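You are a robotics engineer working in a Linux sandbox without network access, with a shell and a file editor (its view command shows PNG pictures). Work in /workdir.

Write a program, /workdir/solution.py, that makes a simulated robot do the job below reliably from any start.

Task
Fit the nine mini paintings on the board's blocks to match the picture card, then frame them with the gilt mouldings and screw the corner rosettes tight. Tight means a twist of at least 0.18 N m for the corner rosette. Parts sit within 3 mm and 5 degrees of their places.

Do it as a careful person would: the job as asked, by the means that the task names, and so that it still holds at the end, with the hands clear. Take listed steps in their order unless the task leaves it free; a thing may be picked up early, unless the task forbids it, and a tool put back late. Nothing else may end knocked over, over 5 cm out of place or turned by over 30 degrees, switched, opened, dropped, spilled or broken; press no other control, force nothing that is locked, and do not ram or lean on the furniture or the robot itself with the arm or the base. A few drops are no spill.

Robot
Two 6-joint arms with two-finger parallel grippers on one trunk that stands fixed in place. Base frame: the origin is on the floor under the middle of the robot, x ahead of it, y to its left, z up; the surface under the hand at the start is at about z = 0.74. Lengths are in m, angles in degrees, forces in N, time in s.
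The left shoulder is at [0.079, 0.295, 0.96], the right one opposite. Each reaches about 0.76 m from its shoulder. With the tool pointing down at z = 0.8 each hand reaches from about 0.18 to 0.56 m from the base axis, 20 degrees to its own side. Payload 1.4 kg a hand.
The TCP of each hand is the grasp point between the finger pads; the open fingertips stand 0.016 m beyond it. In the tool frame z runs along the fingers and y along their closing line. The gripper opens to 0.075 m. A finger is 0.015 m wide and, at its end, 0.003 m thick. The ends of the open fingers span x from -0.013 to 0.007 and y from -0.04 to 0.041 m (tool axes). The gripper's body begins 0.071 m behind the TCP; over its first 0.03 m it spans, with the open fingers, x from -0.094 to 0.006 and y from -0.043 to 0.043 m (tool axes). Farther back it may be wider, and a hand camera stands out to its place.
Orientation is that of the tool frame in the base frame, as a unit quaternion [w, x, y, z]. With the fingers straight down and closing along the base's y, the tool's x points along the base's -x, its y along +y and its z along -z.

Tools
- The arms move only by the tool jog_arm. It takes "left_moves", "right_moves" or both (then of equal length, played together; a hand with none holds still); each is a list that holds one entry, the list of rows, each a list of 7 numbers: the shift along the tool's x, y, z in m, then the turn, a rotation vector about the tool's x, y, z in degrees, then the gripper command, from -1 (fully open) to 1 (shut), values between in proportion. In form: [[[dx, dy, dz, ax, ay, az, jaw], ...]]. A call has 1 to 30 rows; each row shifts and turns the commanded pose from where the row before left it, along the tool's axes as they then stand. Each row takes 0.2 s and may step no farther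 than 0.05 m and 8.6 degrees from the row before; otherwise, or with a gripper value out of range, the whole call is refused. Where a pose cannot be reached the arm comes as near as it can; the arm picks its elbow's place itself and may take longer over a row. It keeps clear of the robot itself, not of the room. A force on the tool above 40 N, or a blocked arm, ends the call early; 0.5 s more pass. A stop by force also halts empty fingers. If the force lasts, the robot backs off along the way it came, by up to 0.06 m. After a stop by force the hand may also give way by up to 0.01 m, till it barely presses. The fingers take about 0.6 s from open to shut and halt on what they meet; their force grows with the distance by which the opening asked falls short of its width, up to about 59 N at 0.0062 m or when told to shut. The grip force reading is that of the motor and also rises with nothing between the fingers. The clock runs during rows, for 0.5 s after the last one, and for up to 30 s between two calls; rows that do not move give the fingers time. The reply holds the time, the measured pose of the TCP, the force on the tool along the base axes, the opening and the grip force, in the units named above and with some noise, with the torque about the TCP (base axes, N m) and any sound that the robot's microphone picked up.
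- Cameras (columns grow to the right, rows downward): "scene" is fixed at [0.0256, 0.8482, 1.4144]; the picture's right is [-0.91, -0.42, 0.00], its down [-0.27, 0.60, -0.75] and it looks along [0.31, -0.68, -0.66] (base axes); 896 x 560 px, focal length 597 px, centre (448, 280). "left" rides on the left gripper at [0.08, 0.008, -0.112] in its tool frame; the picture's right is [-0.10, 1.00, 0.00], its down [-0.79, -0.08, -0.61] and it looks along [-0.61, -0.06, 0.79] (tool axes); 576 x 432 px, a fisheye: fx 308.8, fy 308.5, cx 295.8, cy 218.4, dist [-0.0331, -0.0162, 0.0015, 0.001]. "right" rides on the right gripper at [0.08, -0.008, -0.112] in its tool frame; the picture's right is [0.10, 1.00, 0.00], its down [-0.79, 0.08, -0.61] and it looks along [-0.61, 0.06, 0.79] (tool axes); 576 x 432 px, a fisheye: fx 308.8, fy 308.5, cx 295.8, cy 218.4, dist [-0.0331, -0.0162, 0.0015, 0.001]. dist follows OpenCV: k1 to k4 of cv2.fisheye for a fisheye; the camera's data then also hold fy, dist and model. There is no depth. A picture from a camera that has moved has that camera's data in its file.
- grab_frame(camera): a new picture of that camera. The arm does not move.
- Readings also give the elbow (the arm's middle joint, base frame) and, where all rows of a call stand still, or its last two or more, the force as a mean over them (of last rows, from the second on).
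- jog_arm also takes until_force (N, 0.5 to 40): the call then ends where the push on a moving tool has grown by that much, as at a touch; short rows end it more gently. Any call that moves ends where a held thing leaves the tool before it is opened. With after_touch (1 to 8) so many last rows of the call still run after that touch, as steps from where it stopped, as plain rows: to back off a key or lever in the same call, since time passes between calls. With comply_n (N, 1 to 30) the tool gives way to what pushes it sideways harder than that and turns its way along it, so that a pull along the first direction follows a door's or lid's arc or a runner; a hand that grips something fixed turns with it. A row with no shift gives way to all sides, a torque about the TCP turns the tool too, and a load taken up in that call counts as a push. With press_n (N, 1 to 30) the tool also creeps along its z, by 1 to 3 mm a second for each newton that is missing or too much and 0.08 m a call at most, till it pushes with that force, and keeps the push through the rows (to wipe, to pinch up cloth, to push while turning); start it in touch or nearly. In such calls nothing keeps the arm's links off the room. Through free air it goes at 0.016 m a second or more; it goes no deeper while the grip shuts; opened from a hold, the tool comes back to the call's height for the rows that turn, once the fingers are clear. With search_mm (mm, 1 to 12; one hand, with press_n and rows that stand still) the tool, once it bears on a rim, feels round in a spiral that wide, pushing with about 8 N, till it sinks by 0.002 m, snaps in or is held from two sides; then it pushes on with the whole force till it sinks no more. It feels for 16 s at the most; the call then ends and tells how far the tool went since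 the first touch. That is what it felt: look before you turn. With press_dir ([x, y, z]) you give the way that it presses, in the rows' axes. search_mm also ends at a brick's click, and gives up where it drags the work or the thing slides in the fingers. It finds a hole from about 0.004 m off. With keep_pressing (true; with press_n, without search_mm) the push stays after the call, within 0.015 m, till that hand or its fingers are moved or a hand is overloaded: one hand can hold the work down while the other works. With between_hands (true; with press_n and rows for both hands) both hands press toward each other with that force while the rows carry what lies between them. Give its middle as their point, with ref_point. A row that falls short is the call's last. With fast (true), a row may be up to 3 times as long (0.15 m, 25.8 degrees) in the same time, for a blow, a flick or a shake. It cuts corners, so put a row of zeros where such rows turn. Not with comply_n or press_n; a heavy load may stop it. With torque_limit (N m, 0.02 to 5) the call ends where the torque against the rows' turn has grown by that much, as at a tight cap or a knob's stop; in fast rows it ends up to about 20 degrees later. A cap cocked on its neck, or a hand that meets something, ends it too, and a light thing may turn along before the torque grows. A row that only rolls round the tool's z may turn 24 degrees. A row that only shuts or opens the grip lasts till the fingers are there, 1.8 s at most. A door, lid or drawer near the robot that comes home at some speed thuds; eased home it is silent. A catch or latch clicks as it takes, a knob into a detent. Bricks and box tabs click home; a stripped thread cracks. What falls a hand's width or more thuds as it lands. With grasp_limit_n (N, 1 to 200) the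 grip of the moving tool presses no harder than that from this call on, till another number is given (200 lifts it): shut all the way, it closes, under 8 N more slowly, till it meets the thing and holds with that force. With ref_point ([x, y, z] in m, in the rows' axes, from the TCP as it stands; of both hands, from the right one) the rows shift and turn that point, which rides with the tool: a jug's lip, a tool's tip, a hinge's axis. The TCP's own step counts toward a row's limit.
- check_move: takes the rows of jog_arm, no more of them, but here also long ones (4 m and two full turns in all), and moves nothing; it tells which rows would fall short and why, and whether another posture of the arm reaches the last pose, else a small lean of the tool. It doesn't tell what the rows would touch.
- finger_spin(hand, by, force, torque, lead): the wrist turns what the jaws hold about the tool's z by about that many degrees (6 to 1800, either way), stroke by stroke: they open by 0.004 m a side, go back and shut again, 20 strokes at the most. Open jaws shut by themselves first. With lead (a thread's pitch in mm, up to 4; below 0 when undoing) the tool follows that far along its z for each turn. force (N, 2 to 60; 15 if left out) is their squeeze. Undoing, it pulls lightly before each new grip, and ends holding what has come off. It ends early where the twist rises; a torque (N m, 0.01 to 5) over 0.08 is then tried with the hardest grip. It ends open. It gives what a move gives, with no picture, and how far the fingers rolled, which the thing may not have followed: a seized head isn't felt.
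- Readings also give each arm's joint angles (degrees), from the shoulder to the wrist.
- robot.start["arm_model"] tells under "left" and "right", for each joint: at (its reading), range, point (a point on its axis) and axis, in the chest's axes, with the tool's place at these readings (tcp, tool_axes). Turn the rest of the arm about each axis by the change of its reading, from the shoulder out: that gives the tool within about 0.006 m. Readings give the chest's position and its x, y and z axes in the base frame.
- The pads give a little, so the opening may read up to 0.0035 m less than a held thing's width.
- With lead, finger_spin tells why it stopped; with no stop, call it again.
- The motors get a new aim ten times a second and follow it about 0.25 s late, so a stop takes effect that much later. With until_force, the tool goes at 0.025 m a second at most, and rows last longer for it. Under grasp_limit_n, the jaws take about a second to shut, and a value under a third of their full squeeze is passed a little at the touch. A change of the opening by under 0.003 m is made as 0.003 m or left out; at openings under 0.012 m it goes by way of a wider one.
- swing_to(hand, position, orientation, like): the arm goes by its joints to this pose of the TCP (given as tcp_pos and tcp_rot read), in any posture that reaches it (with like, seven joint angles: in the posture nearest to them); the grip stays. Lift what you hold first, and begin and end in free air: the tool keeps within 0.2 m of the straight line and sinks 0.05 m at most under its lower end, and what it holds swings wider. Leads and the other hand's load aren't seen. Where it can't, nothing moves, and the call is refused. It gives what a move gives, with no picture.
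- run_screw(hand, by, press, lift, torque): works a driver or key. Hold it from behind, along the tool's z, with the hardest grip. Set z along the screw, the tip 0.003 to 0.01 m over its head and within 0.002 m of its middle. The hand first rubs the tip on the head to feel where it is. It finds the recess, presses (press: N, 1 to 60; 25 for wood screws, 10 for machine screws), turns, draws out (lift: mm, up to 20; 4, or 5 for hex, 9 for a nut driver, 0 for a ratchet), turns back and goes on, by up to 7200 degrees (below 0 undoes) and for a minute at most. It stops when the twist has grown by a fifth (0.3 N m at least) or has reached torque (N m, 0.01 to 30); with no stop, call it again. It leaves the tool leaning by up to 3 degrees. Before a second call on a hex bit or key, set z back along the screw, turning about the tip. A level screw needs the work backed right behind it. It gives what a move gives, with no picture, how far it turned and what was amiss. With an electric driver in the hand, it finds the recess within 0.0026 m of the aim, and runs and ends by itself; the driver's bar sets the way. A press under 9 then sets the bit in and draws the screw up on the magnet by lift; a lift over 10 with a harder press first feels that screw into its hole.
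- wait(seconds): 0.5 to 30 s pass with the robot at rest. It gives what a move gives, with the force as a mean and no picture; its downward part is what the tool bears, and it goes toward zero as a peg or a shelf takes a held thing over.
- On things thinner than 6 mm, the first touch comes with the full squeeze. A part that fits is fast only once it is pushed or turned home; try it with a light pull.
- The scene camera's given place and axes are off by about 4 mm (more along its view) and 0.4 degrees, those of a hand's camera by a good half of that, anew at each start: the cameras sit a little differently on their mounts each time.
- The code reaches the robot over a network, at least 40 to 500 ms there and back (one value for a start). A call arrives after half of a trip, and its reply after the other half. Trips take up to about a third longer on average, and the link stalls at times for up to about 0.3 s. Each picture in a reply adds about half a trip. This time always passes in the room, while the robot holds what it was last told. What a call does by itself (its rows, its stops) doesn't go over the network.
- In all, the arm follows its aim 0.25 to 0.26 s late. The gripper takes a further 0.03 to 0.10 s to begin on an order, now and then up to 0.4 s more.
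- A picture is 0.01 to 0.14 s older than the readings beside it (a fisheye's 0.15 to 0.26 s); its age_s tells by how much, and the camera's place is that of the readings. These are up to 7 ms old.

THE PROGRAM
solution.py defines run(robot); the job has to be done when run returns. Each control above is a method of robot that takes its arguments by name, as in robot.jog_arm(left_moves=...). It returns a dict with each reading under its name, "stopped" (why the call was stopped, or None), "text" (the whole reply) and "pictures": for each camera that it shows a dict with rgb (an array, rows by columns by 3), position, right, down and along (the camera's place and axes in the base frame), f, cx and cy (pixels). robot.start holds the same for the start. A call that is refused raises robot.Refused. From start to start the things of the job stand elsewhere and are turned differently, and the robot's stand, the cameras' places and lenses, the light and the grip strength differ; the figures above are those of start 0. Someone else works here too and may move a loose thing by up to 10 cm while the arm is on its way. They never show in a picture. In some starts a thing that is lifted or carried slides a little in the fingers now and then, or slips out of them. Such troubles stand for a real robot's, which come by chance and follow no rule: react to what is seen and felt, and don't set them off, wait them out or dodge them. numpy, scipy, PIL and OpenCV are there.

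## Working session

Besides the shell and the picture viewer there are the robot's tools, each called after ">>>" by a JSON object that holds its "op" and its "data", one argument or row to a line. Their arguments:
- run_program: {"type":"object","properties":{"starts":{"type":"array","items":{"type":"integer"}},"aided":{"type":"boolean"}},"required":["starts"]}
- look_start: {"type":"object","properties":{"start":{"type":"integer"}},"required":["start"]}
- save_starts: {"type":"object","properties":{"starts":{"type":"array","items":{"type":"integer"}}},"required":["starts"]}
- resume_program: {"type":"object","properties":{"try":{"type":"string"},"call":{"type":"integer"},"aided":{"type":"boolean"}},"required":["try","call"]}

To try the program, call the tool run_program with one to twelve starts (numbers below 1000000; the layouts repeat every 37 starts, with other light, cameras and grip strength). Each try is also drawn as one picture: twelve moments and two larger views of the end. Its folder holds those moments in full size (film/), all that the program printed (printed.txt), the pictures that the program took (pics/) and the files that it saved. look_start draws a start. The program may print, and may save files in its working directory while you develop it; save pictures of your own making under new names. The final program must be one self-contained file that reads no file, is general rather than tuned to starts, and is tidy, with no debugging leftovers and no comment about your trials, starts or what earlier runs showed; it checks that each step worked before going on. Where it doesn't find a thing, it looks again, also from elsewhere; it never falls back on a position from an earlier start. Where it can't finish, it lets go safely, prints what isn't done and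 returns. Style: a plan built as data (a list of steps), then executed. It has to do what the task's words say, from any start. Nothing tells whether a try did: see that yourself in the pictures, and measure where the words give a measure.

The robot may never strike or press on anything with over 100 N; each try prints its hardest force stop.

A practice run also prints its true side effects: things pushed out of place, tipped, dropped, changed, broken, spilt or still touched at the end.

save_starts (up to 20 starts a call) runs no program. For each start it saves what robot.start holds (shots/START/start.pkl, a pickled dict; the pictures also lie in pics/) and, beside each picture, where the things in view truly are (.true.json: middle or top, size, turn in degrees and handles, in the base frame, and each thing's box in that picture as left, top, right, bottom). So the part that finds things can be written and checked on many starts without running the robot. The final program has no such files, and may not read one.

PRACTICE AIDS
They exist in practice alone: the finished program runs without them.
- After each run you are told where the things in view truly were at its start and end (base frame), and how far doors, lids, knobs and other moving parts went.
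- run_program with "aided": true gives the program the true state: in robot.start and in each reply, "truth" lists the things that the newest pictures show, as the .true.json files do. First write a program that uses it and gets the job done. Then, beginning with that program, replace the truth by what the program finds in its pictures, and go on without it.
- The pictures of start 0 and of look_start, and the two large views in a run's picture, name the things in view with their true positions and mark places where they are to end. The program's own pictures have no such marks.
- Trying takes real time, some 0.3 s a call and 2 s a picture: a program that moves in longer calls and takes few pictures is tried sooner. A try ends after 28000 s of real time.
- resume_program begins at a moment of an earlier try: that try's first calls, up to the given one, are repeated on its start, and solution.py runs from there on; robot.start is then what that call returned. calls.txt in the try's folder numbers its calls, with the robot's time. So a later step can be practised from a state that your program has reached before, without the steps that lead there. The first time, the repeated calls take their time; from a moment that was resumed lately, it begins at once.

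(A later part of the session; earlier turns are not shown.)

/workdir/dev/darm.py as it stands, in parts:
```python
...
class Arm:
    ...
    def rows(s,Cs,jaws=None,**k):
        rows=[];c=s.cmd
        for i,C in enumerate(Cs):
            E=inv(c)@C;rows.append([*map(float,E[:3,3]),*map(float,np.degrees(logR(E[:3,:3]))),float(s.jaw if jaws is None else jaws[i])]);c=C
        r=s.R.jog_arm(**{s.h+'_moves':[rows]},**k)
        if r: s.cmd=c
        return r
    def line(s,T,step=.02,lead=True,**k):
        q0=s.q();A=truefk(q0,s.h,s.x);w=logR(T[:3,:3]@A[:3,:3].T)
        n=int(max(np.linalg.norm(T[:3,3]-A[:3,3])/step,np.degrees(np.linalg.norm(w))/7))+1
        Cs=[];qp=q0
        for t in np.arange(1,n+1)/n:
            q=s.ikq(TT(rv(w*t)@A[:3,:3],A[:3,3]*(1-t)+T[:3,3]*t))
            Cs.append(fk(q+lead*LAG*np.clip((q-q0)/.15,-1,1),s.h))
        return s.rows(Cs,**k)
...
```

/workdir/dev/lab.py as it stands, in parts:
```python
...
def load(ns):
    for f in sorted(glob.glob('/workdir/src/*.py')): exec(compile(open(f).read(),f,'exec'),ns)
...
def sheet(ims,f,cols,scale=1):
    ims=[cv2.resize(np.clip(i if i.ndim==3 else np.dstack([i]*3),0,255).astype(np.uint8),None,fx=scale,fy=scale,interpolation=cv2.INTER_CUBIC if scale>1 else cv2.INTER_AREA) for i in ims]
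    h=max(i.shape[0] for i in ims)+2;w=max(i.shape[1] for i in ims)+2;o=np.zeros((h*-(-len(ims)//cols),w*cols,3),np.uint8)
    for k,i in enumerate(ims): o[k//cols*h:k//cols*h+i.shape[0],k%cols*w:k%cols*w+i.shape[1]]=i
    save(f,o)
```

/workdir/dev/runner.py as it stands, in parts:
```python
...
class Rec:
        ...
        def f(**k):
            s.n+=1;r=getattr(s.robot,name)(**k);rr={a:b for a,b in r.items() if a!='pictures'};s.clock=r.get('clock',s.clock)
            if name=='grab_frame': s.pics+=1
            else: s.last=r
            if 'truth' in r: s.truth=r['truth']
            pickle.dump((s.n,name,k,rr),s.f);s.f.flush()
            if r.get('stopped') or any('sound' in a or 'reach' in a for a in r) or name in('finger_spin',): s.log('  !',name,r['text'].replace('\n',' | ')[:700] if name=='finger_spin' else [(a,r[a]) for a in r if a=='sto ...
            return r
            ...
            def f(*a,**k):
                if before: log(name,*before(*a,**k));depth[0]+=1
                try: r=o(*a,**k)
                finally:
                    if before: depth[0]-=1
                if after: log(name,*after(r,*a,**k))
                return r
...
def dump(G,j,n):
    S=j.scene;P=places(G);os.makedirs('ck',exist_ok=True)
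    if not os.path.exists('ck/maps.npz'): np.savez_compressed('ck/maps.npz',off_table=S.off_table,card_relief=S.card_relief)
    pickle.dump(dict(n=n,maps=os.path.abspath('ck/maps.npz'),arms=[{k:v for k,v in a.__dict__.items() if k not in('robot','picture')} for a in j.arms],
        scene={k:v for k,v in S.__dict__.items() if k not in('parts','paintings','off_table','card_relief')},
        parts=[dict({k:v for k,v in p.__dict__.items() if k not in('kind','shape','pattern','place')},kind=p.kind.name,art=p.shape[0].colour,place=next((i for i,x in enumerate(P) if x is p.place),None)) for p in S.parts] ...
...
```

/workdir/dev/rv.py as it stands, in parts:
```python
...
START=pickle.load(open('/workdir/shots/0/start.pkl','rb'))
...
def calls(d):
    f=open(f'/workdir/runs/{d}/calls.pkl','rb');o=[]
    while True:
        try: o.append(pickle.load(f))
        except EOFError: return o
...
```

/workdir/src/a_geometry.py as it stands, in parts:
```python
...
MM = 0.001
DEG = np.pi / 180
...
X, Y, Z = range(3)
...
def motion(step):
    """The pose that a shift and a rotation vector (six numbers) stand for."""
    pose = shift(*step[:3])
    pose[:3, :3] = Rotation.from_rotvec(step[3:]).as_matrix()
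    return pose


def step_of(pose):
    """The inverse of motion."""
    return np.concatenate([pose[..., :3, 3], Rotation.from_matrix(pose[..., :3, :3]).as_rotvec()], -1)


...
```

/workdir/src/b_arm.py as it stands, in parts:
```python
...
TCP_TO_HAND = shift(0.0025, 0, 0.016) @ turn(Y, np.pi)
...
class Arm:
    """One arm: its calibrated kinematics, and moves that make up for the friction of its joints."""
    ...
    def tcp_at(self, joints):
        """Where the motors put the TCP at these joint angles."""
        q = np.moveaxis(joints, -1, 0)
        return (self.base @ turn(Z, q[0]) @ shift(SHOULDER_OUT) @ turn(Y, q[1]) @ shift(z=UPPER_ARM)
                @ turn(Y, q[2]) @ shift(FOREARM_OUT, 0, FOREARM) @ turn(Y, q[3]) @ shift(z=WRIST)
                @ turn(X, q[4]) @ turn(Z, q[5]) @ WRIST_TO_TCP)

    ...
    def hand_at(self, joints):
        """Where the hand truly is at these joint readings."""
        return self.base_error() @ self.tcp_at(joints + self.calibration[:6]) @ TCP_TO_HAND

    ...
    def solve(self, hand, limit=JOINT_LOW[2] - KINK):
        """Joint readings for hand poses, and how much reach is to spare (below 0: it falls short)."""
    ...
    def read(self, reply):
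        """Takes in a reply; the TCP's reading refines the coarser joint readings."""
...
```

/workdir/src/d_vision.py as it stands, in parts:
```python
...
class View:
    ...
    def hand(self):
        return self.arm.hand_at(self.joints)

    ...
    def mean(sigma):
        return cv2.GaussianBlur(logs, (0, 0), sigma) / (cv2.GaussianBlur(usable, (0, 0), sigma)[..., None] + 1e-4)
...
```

View /workdir/tmp/a.png

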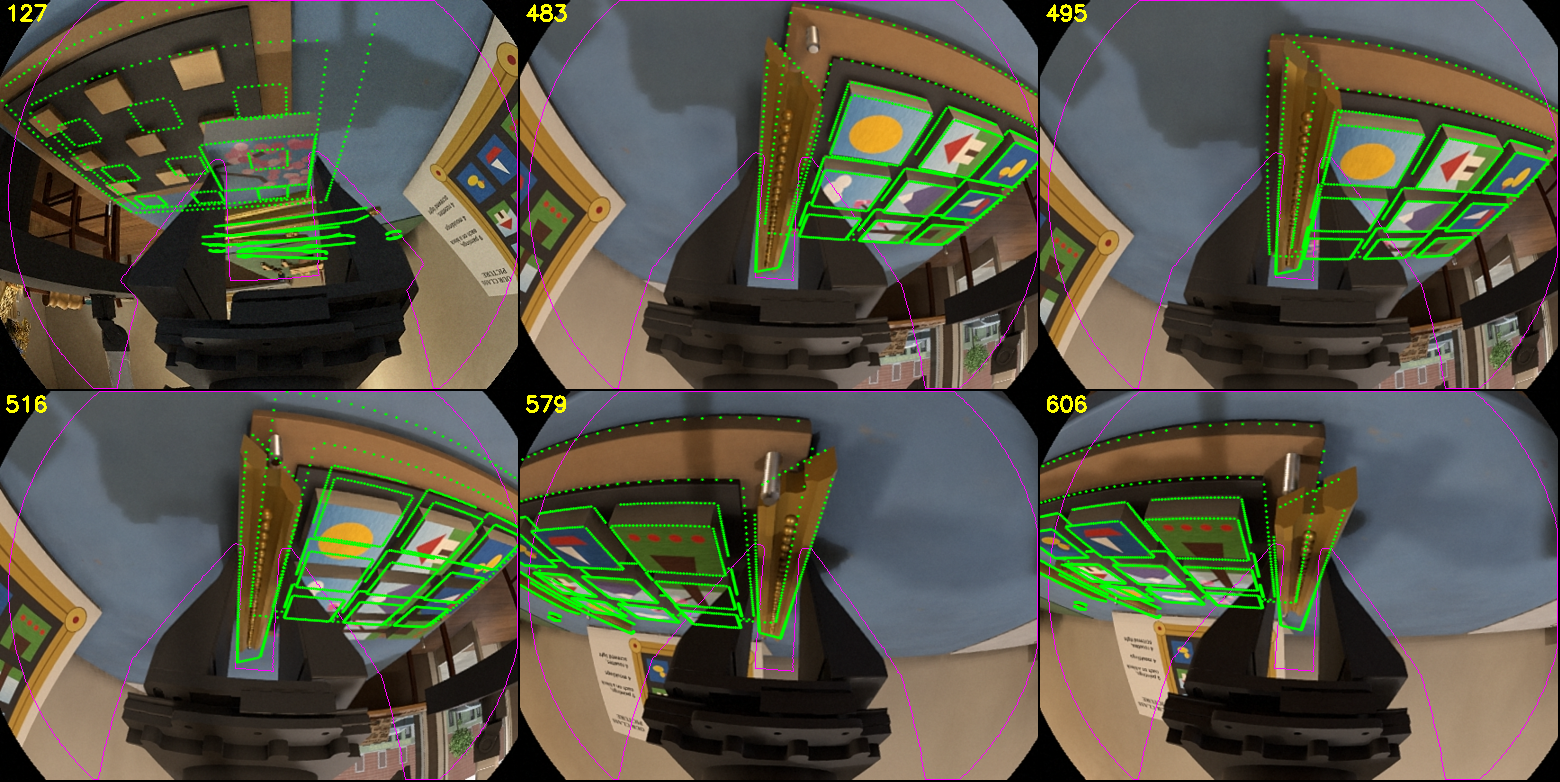

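```bash
cd /workdir/dev; cat > t17.py <<'E'
from rv import *
print([j['range'] for j in START['arm_model']['left']['joints']] if 'joints' in START['arm_model']['left'] else START['arm_model']['left'])
np.set_printoptions(precision=2)
allr=[]
for d in sys.argv[1:]:
  A={n:Arm(Rb,n) for n in('left','right')};rows={n:[] for n in A};C=calls(d);ks=sorted(int(f[:-4]) for f in os.listdir(f'/workdir/runs/{d}/ck') if f.endswith('pkl'));ok=False
  for n,name,k,r in C:
    if name=='jog_arm' and ok:
        a=A['right' if 'right_moves' in k else 'left'];R=np.array(k[a.name+'_moves'][0]);T=a.tcp_at(a.aim);q0=a.joints.copy();a0=a.aim.copy()
        for x in R: T=T@motion(np.r_[x[:3],x[3:6]*DEG])
        a.aim=a.solve(T@TCP_TO_HAND,limit=0)[0];a.read(r)
        if r['stopped'] or any('reach' in x for x in r): a.aim=a.joints.copy()
        elif a.joints[2]>45*DEG and a.hand[2,3]>.768 and abs(a.force[2])<1.6: rows[a.name].append(np.r_[n,len(R),(a.joints-q0)/DEG,(a.aim-a.joints)/DEG,(a.aim-a0)/DEG,a.joints/DEG])
    if n in ks:
        ck=pickle.load(open(f'/workdir/runs/{d}/ck/{n}.pkl','rb'));ok=True
        for a,x in zip(A.values(),ck['arms']): a.aim=x['aim'].copy();a.joints=x.get('reading',x['joints']).copy()
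  for nm,R in rows.items():
    R=np.array(R)
    if len(R)<20: continue
    allr.append(R)
    for lab,lo,hi in(('small',.1,1),('big',1.5,999)):
        o=[]
        for j in range(6):
            dq=R[:,2+j];L=R[:,8+j];u=L[(dq>lo)&(dq<hi)];w=L[(dq<-lo)&(dq>-hi)];mad=lambda x:1.48*np.median(abs(x-np.median(x)))
            o.append('%5.2f±%4.2f(%.2f)'%((np.median(u)+np.median(w))/2,(np.median(u)-np.median(w))/2,(mad(u)+mad(w))/2) if min(len(u),len(w))>2 else ' '*16)
        print(d,nm[0],len(R),lab.ljust(5),' '.join(o))
pickle.dump(allr,open('../tmp/lags.pkl','wb'))
E
python t17.py 018_start2 018_start27
```

```text
{'at': [13.92, 10.26, 0.0, 98.02, 71.67, 90.49, 13.92], 'range': [[-148.0, 173.0], [-88.0, 118.0], [0.0, 0.0], [2.0, 175.0], [-88.0, 88.0], [2.0, 178.0], [-118.0, 118.0]], 'point': [[0.06, 0.3, -0.0409], [0.0794, 0.2952, 0.0], [0.0794, 0.2952, 0.0], [0.125, 0.2838, 0.2598], [0.3691, 0.2233, 0.2399], [0.4075, 0.2138, 0.1659], [0.3693, 0.2236, 0.1306]], 'axis': [[0.0, 0.0, -1.0], [0.2406, 0.9706, 0.0], [0.0, 0.0, 0.0], [0.2406, 0.9706, 0.0], [0.2406, 0.9706, 0.0], [0.9706, -0.2406, 0.0009], [-0.0029, -0.0081, 1.0]], 'slides': [False, False, False, False, False, False, False], 'tcp': [0.3257, 0.2247, -0.0005], 'tool_axes': [[-1.0, 0.0001, -0.0029], [0.0001, 1.0, 0.0081], [0.0029, 0.0081, -1.0]]}
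018_start2 l 399 small -0.11±0.09(0.15) -0.30±0.73(0.33) -0.09±0.33(0.38)  0.06±0.12(0.47) -0.04±0.20(0.20) -0.03±0.18(0.19)
018_start2 l 399 big   -0.12±0.12(0.19) -0.09±0.65(0.43) -0.27±0.40(0.55)  0.21±0.27(0.46) -0.09±0.16(0.32) -0.07±0.27(0.27)
018_start2 r 298 small -0.01±0.08(0.20) -0.20±0.69(0.23) -0.30±0.38(0.49)  0.06±-0.04(0.32) -0.17±0.12(0.31)  0.00±0.16(0.26)
018_start2 r 298 big   -0.13±0.09(0.38) -1.01±0.19(1.29) -0.83±0.17(0.80)  1.50±-0.21(1.84) -0.31±0.37(0.57) -0.12±0.15(0.67)
018_start27 l 472 small -0.04±0.07(0.13) -0.11±0.61(0.26) -0.26±0.32(0.35) -0.05±0.10(0.40)  0.02±0.23(0.20) -0.04±0.19(0.15)
018_start27 l 472 big   -0.08±0.06(0.20) -0.08±0.65(0.32) -0.27±0.26(0.52)  0.12±0.26(0.43) -0.01±0.35(0.18) -0.11±0.25(0.26)
018_start27 r 172 small -0.20±0.03(0.36) -2.49±2.93(0.43) -0.43±0.21(0.38) -0.48±0.21(0.36)  0.29±0.30(0.27) -0.00±0.17(0.14)
018_start27 r 172 big   -0.01±0.11(0.23) -0.20±0.65(0.48) -0.33±0.20(0.50) -0.02±0.11(0.56)  0.01±0.26(0.28) -0.05±0.18(0.30)
```

```bash
cd /workdir/dev; cat > t18.py <<'E'
from rv import *
np.set_printoptions(precision=2)
a=Arm(Rb,'left')
for R in pickle.load(open('../tmp/lags.pkl','rb'))[::2]:
    dq,L,da,q=R[:,2:8],R[:,8:14],R[:,14:20],R[:,20:26]
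    m=(abs(dq).max(1)<2.5)&(abs(L).max(1)<2)
    F=np.array([.08,.66,.33,.12,.21,.18]);mv=abs(dq)>.1;res=L-np.sign(dq)*F
    mm=m&mv[:,1:4].all(1);X=res[mm]-res[mm].mean(0);print(mm.sum(),X.std(0));print(np.corrcoef(X.T)[1:4,1:4])
    E=np.array([step_of(inv(a.hand_at(x*DEG))@a.hand_at((x+e*[0,1,1,1,0,0])*DEG)) for x,e in zip(q[mm],X)])/([MM]*3+[DEG]*3);print('cart',E.std(0))
    for j in range(6):
        k=np.flatnonzero(m[1:]&m[:-1]&mv[1:,j]&mv[:-1,j]&(np.diff(R[:,0])<=2));st=m&(abs(da[:,j])<.08)
        print(j,'autocorr',round(np.corrcoef(res[k,j],res[k+1,j])[0,1],2),len(k),'same aim: dq std',dq[st,j].std().round(2),st.sum(),' slope res on da',np.polyfit(da[m&mv[:,j],j],L[m&mv[:,j],j],1))
ims=[]
R=np.vstack(pickle.load(open('../tmp/lags.pkl','rb'))[::2])
for j in range(6):
    im=np.full((400,400,3),255,np.uint8);cv2.line(im,(200,0),(200,400),(200,200,200));cv2.line(im,(0,200),(400,200),(200,200,200));cv2.line(im,(0,400),(400,0),(200,200,200))
    for r in R:
        if abs(r[2:8]).max()<2.5: cv2.circle(im,(int(200+100*(r[2+j]+r[8+j])),int(200-100*r[2+j])),2,(200,0,0) if r[1]<=2 else (0,0,200),-1)
    ims.append(im)
sheet(ims,'../tmp/a.png',3)
E
python t18.py
```

```text
60 [0.16 0.23 0.47 0.46 0.18 0.21]
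[[ 1.   -0.77  0.65]
 [-0.77  1.   -0.85]
 [ 0.65 -0.85  1.  ]]
cart [0.99 0.96 1.11 0.21 0.19 0.07]
0 autocorr 0.8 66 same aim: dq std 0.07 90  slope res on da [ 0.34 -0.07]
1 autocorr 0.7 28 same aim: dq std 0.09 89  slope res on da [ 0.44 -0.14]
2 autocorr 0.54 97 same aim: dq std 0.2 70  slope res on da [0.38 0.06]
3 autocorr 0.64 123 same aim: dq std 0.17 62  slope res on da [ 0.21 -0.09]
4 autocorr 0.4 126 same aim: dq std 0.1 64  slope res on da [ 0.27 -0.  ]
5 autocorr 0.54 99 same aim: dq std 0.09 72  slope res on da [ 0.27 -0.07]
148 [0.15 0.29 0.38 0.4  0.23 0.2 ]
[[ 1.   -0.16  0.05]
 [-0.16  1.   -0.78]
 [ 0.05 -0.78  1.  ]]
cart [1.34 1.47 2.17 0.29 0.2  0.07]
0 autocorr 0.65 100 same aim: dq std 0.08 110  slope res on da [ 0.27 -0.01]
1 autocorr 0.45 106 same aim: dq std 0.17 65  slope res on da [ 0.42 -0.1 ]
2 autocorr 0.42 172 same aim: dq std 0.27 52  slope res on da [ 0.27 -0.22]
3 autocorr 0.66 199 same aim: dq std 0.18 42  slope res on da [ 0.17 -0.07]
4 autocorr 0.65 170 same aim: dq std 0.14 64  slope res on da [0.32 0.04]
5 autocorr 0.62 140 same aim: dq std 0.12 78  slope res on da [ 0.34 -0.02]
```

View /workdir/tmp/a.png

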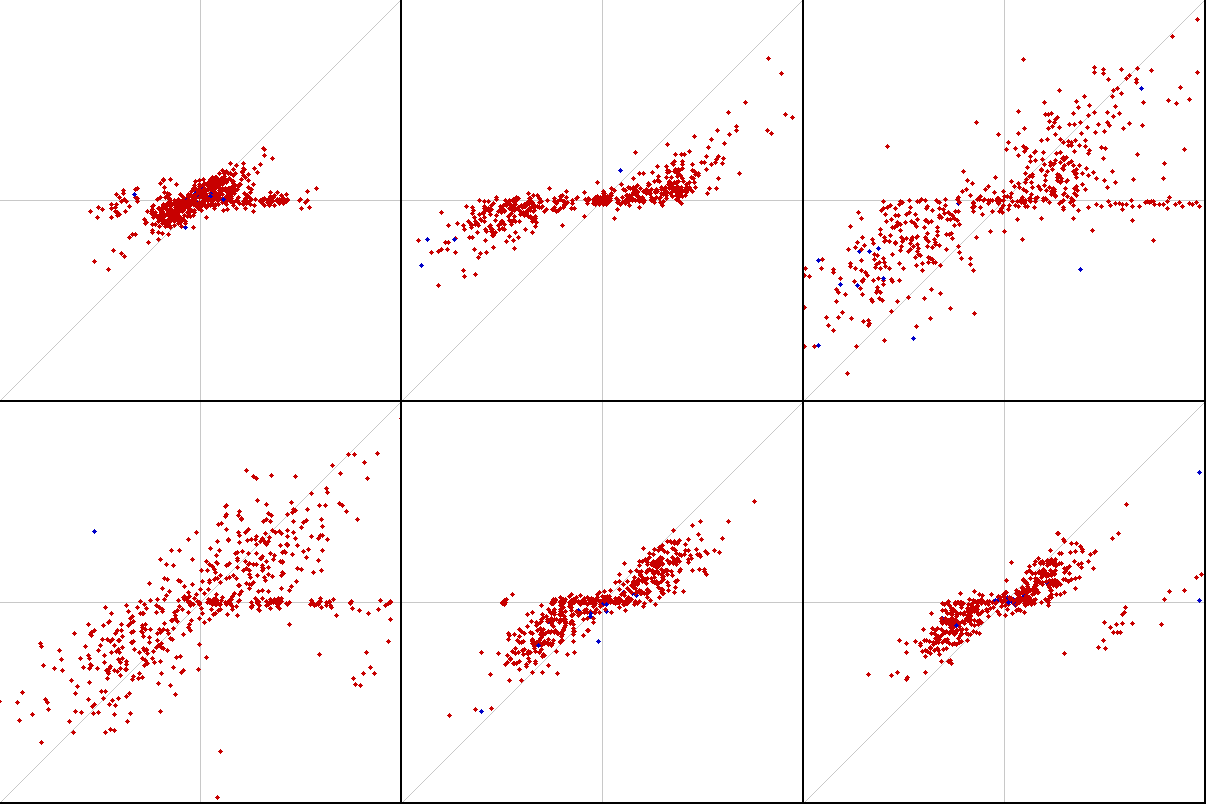

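```bash
cd /workdir; ls; wc -l src/*.py
```

```text
dev
pics
runs
shots
solution.py
src
start0
tmp
  102 src/a_geometry.py
  179 src/b_arm.py
  138 src/c_shapes.py
  232 src/d_vision.py
   64 src/e_calibration.py
  241 src/f_scene.py
  136 src/g_room.py
  354 src/h_job.py
   62 src/i_plan.py
 1508 total
```

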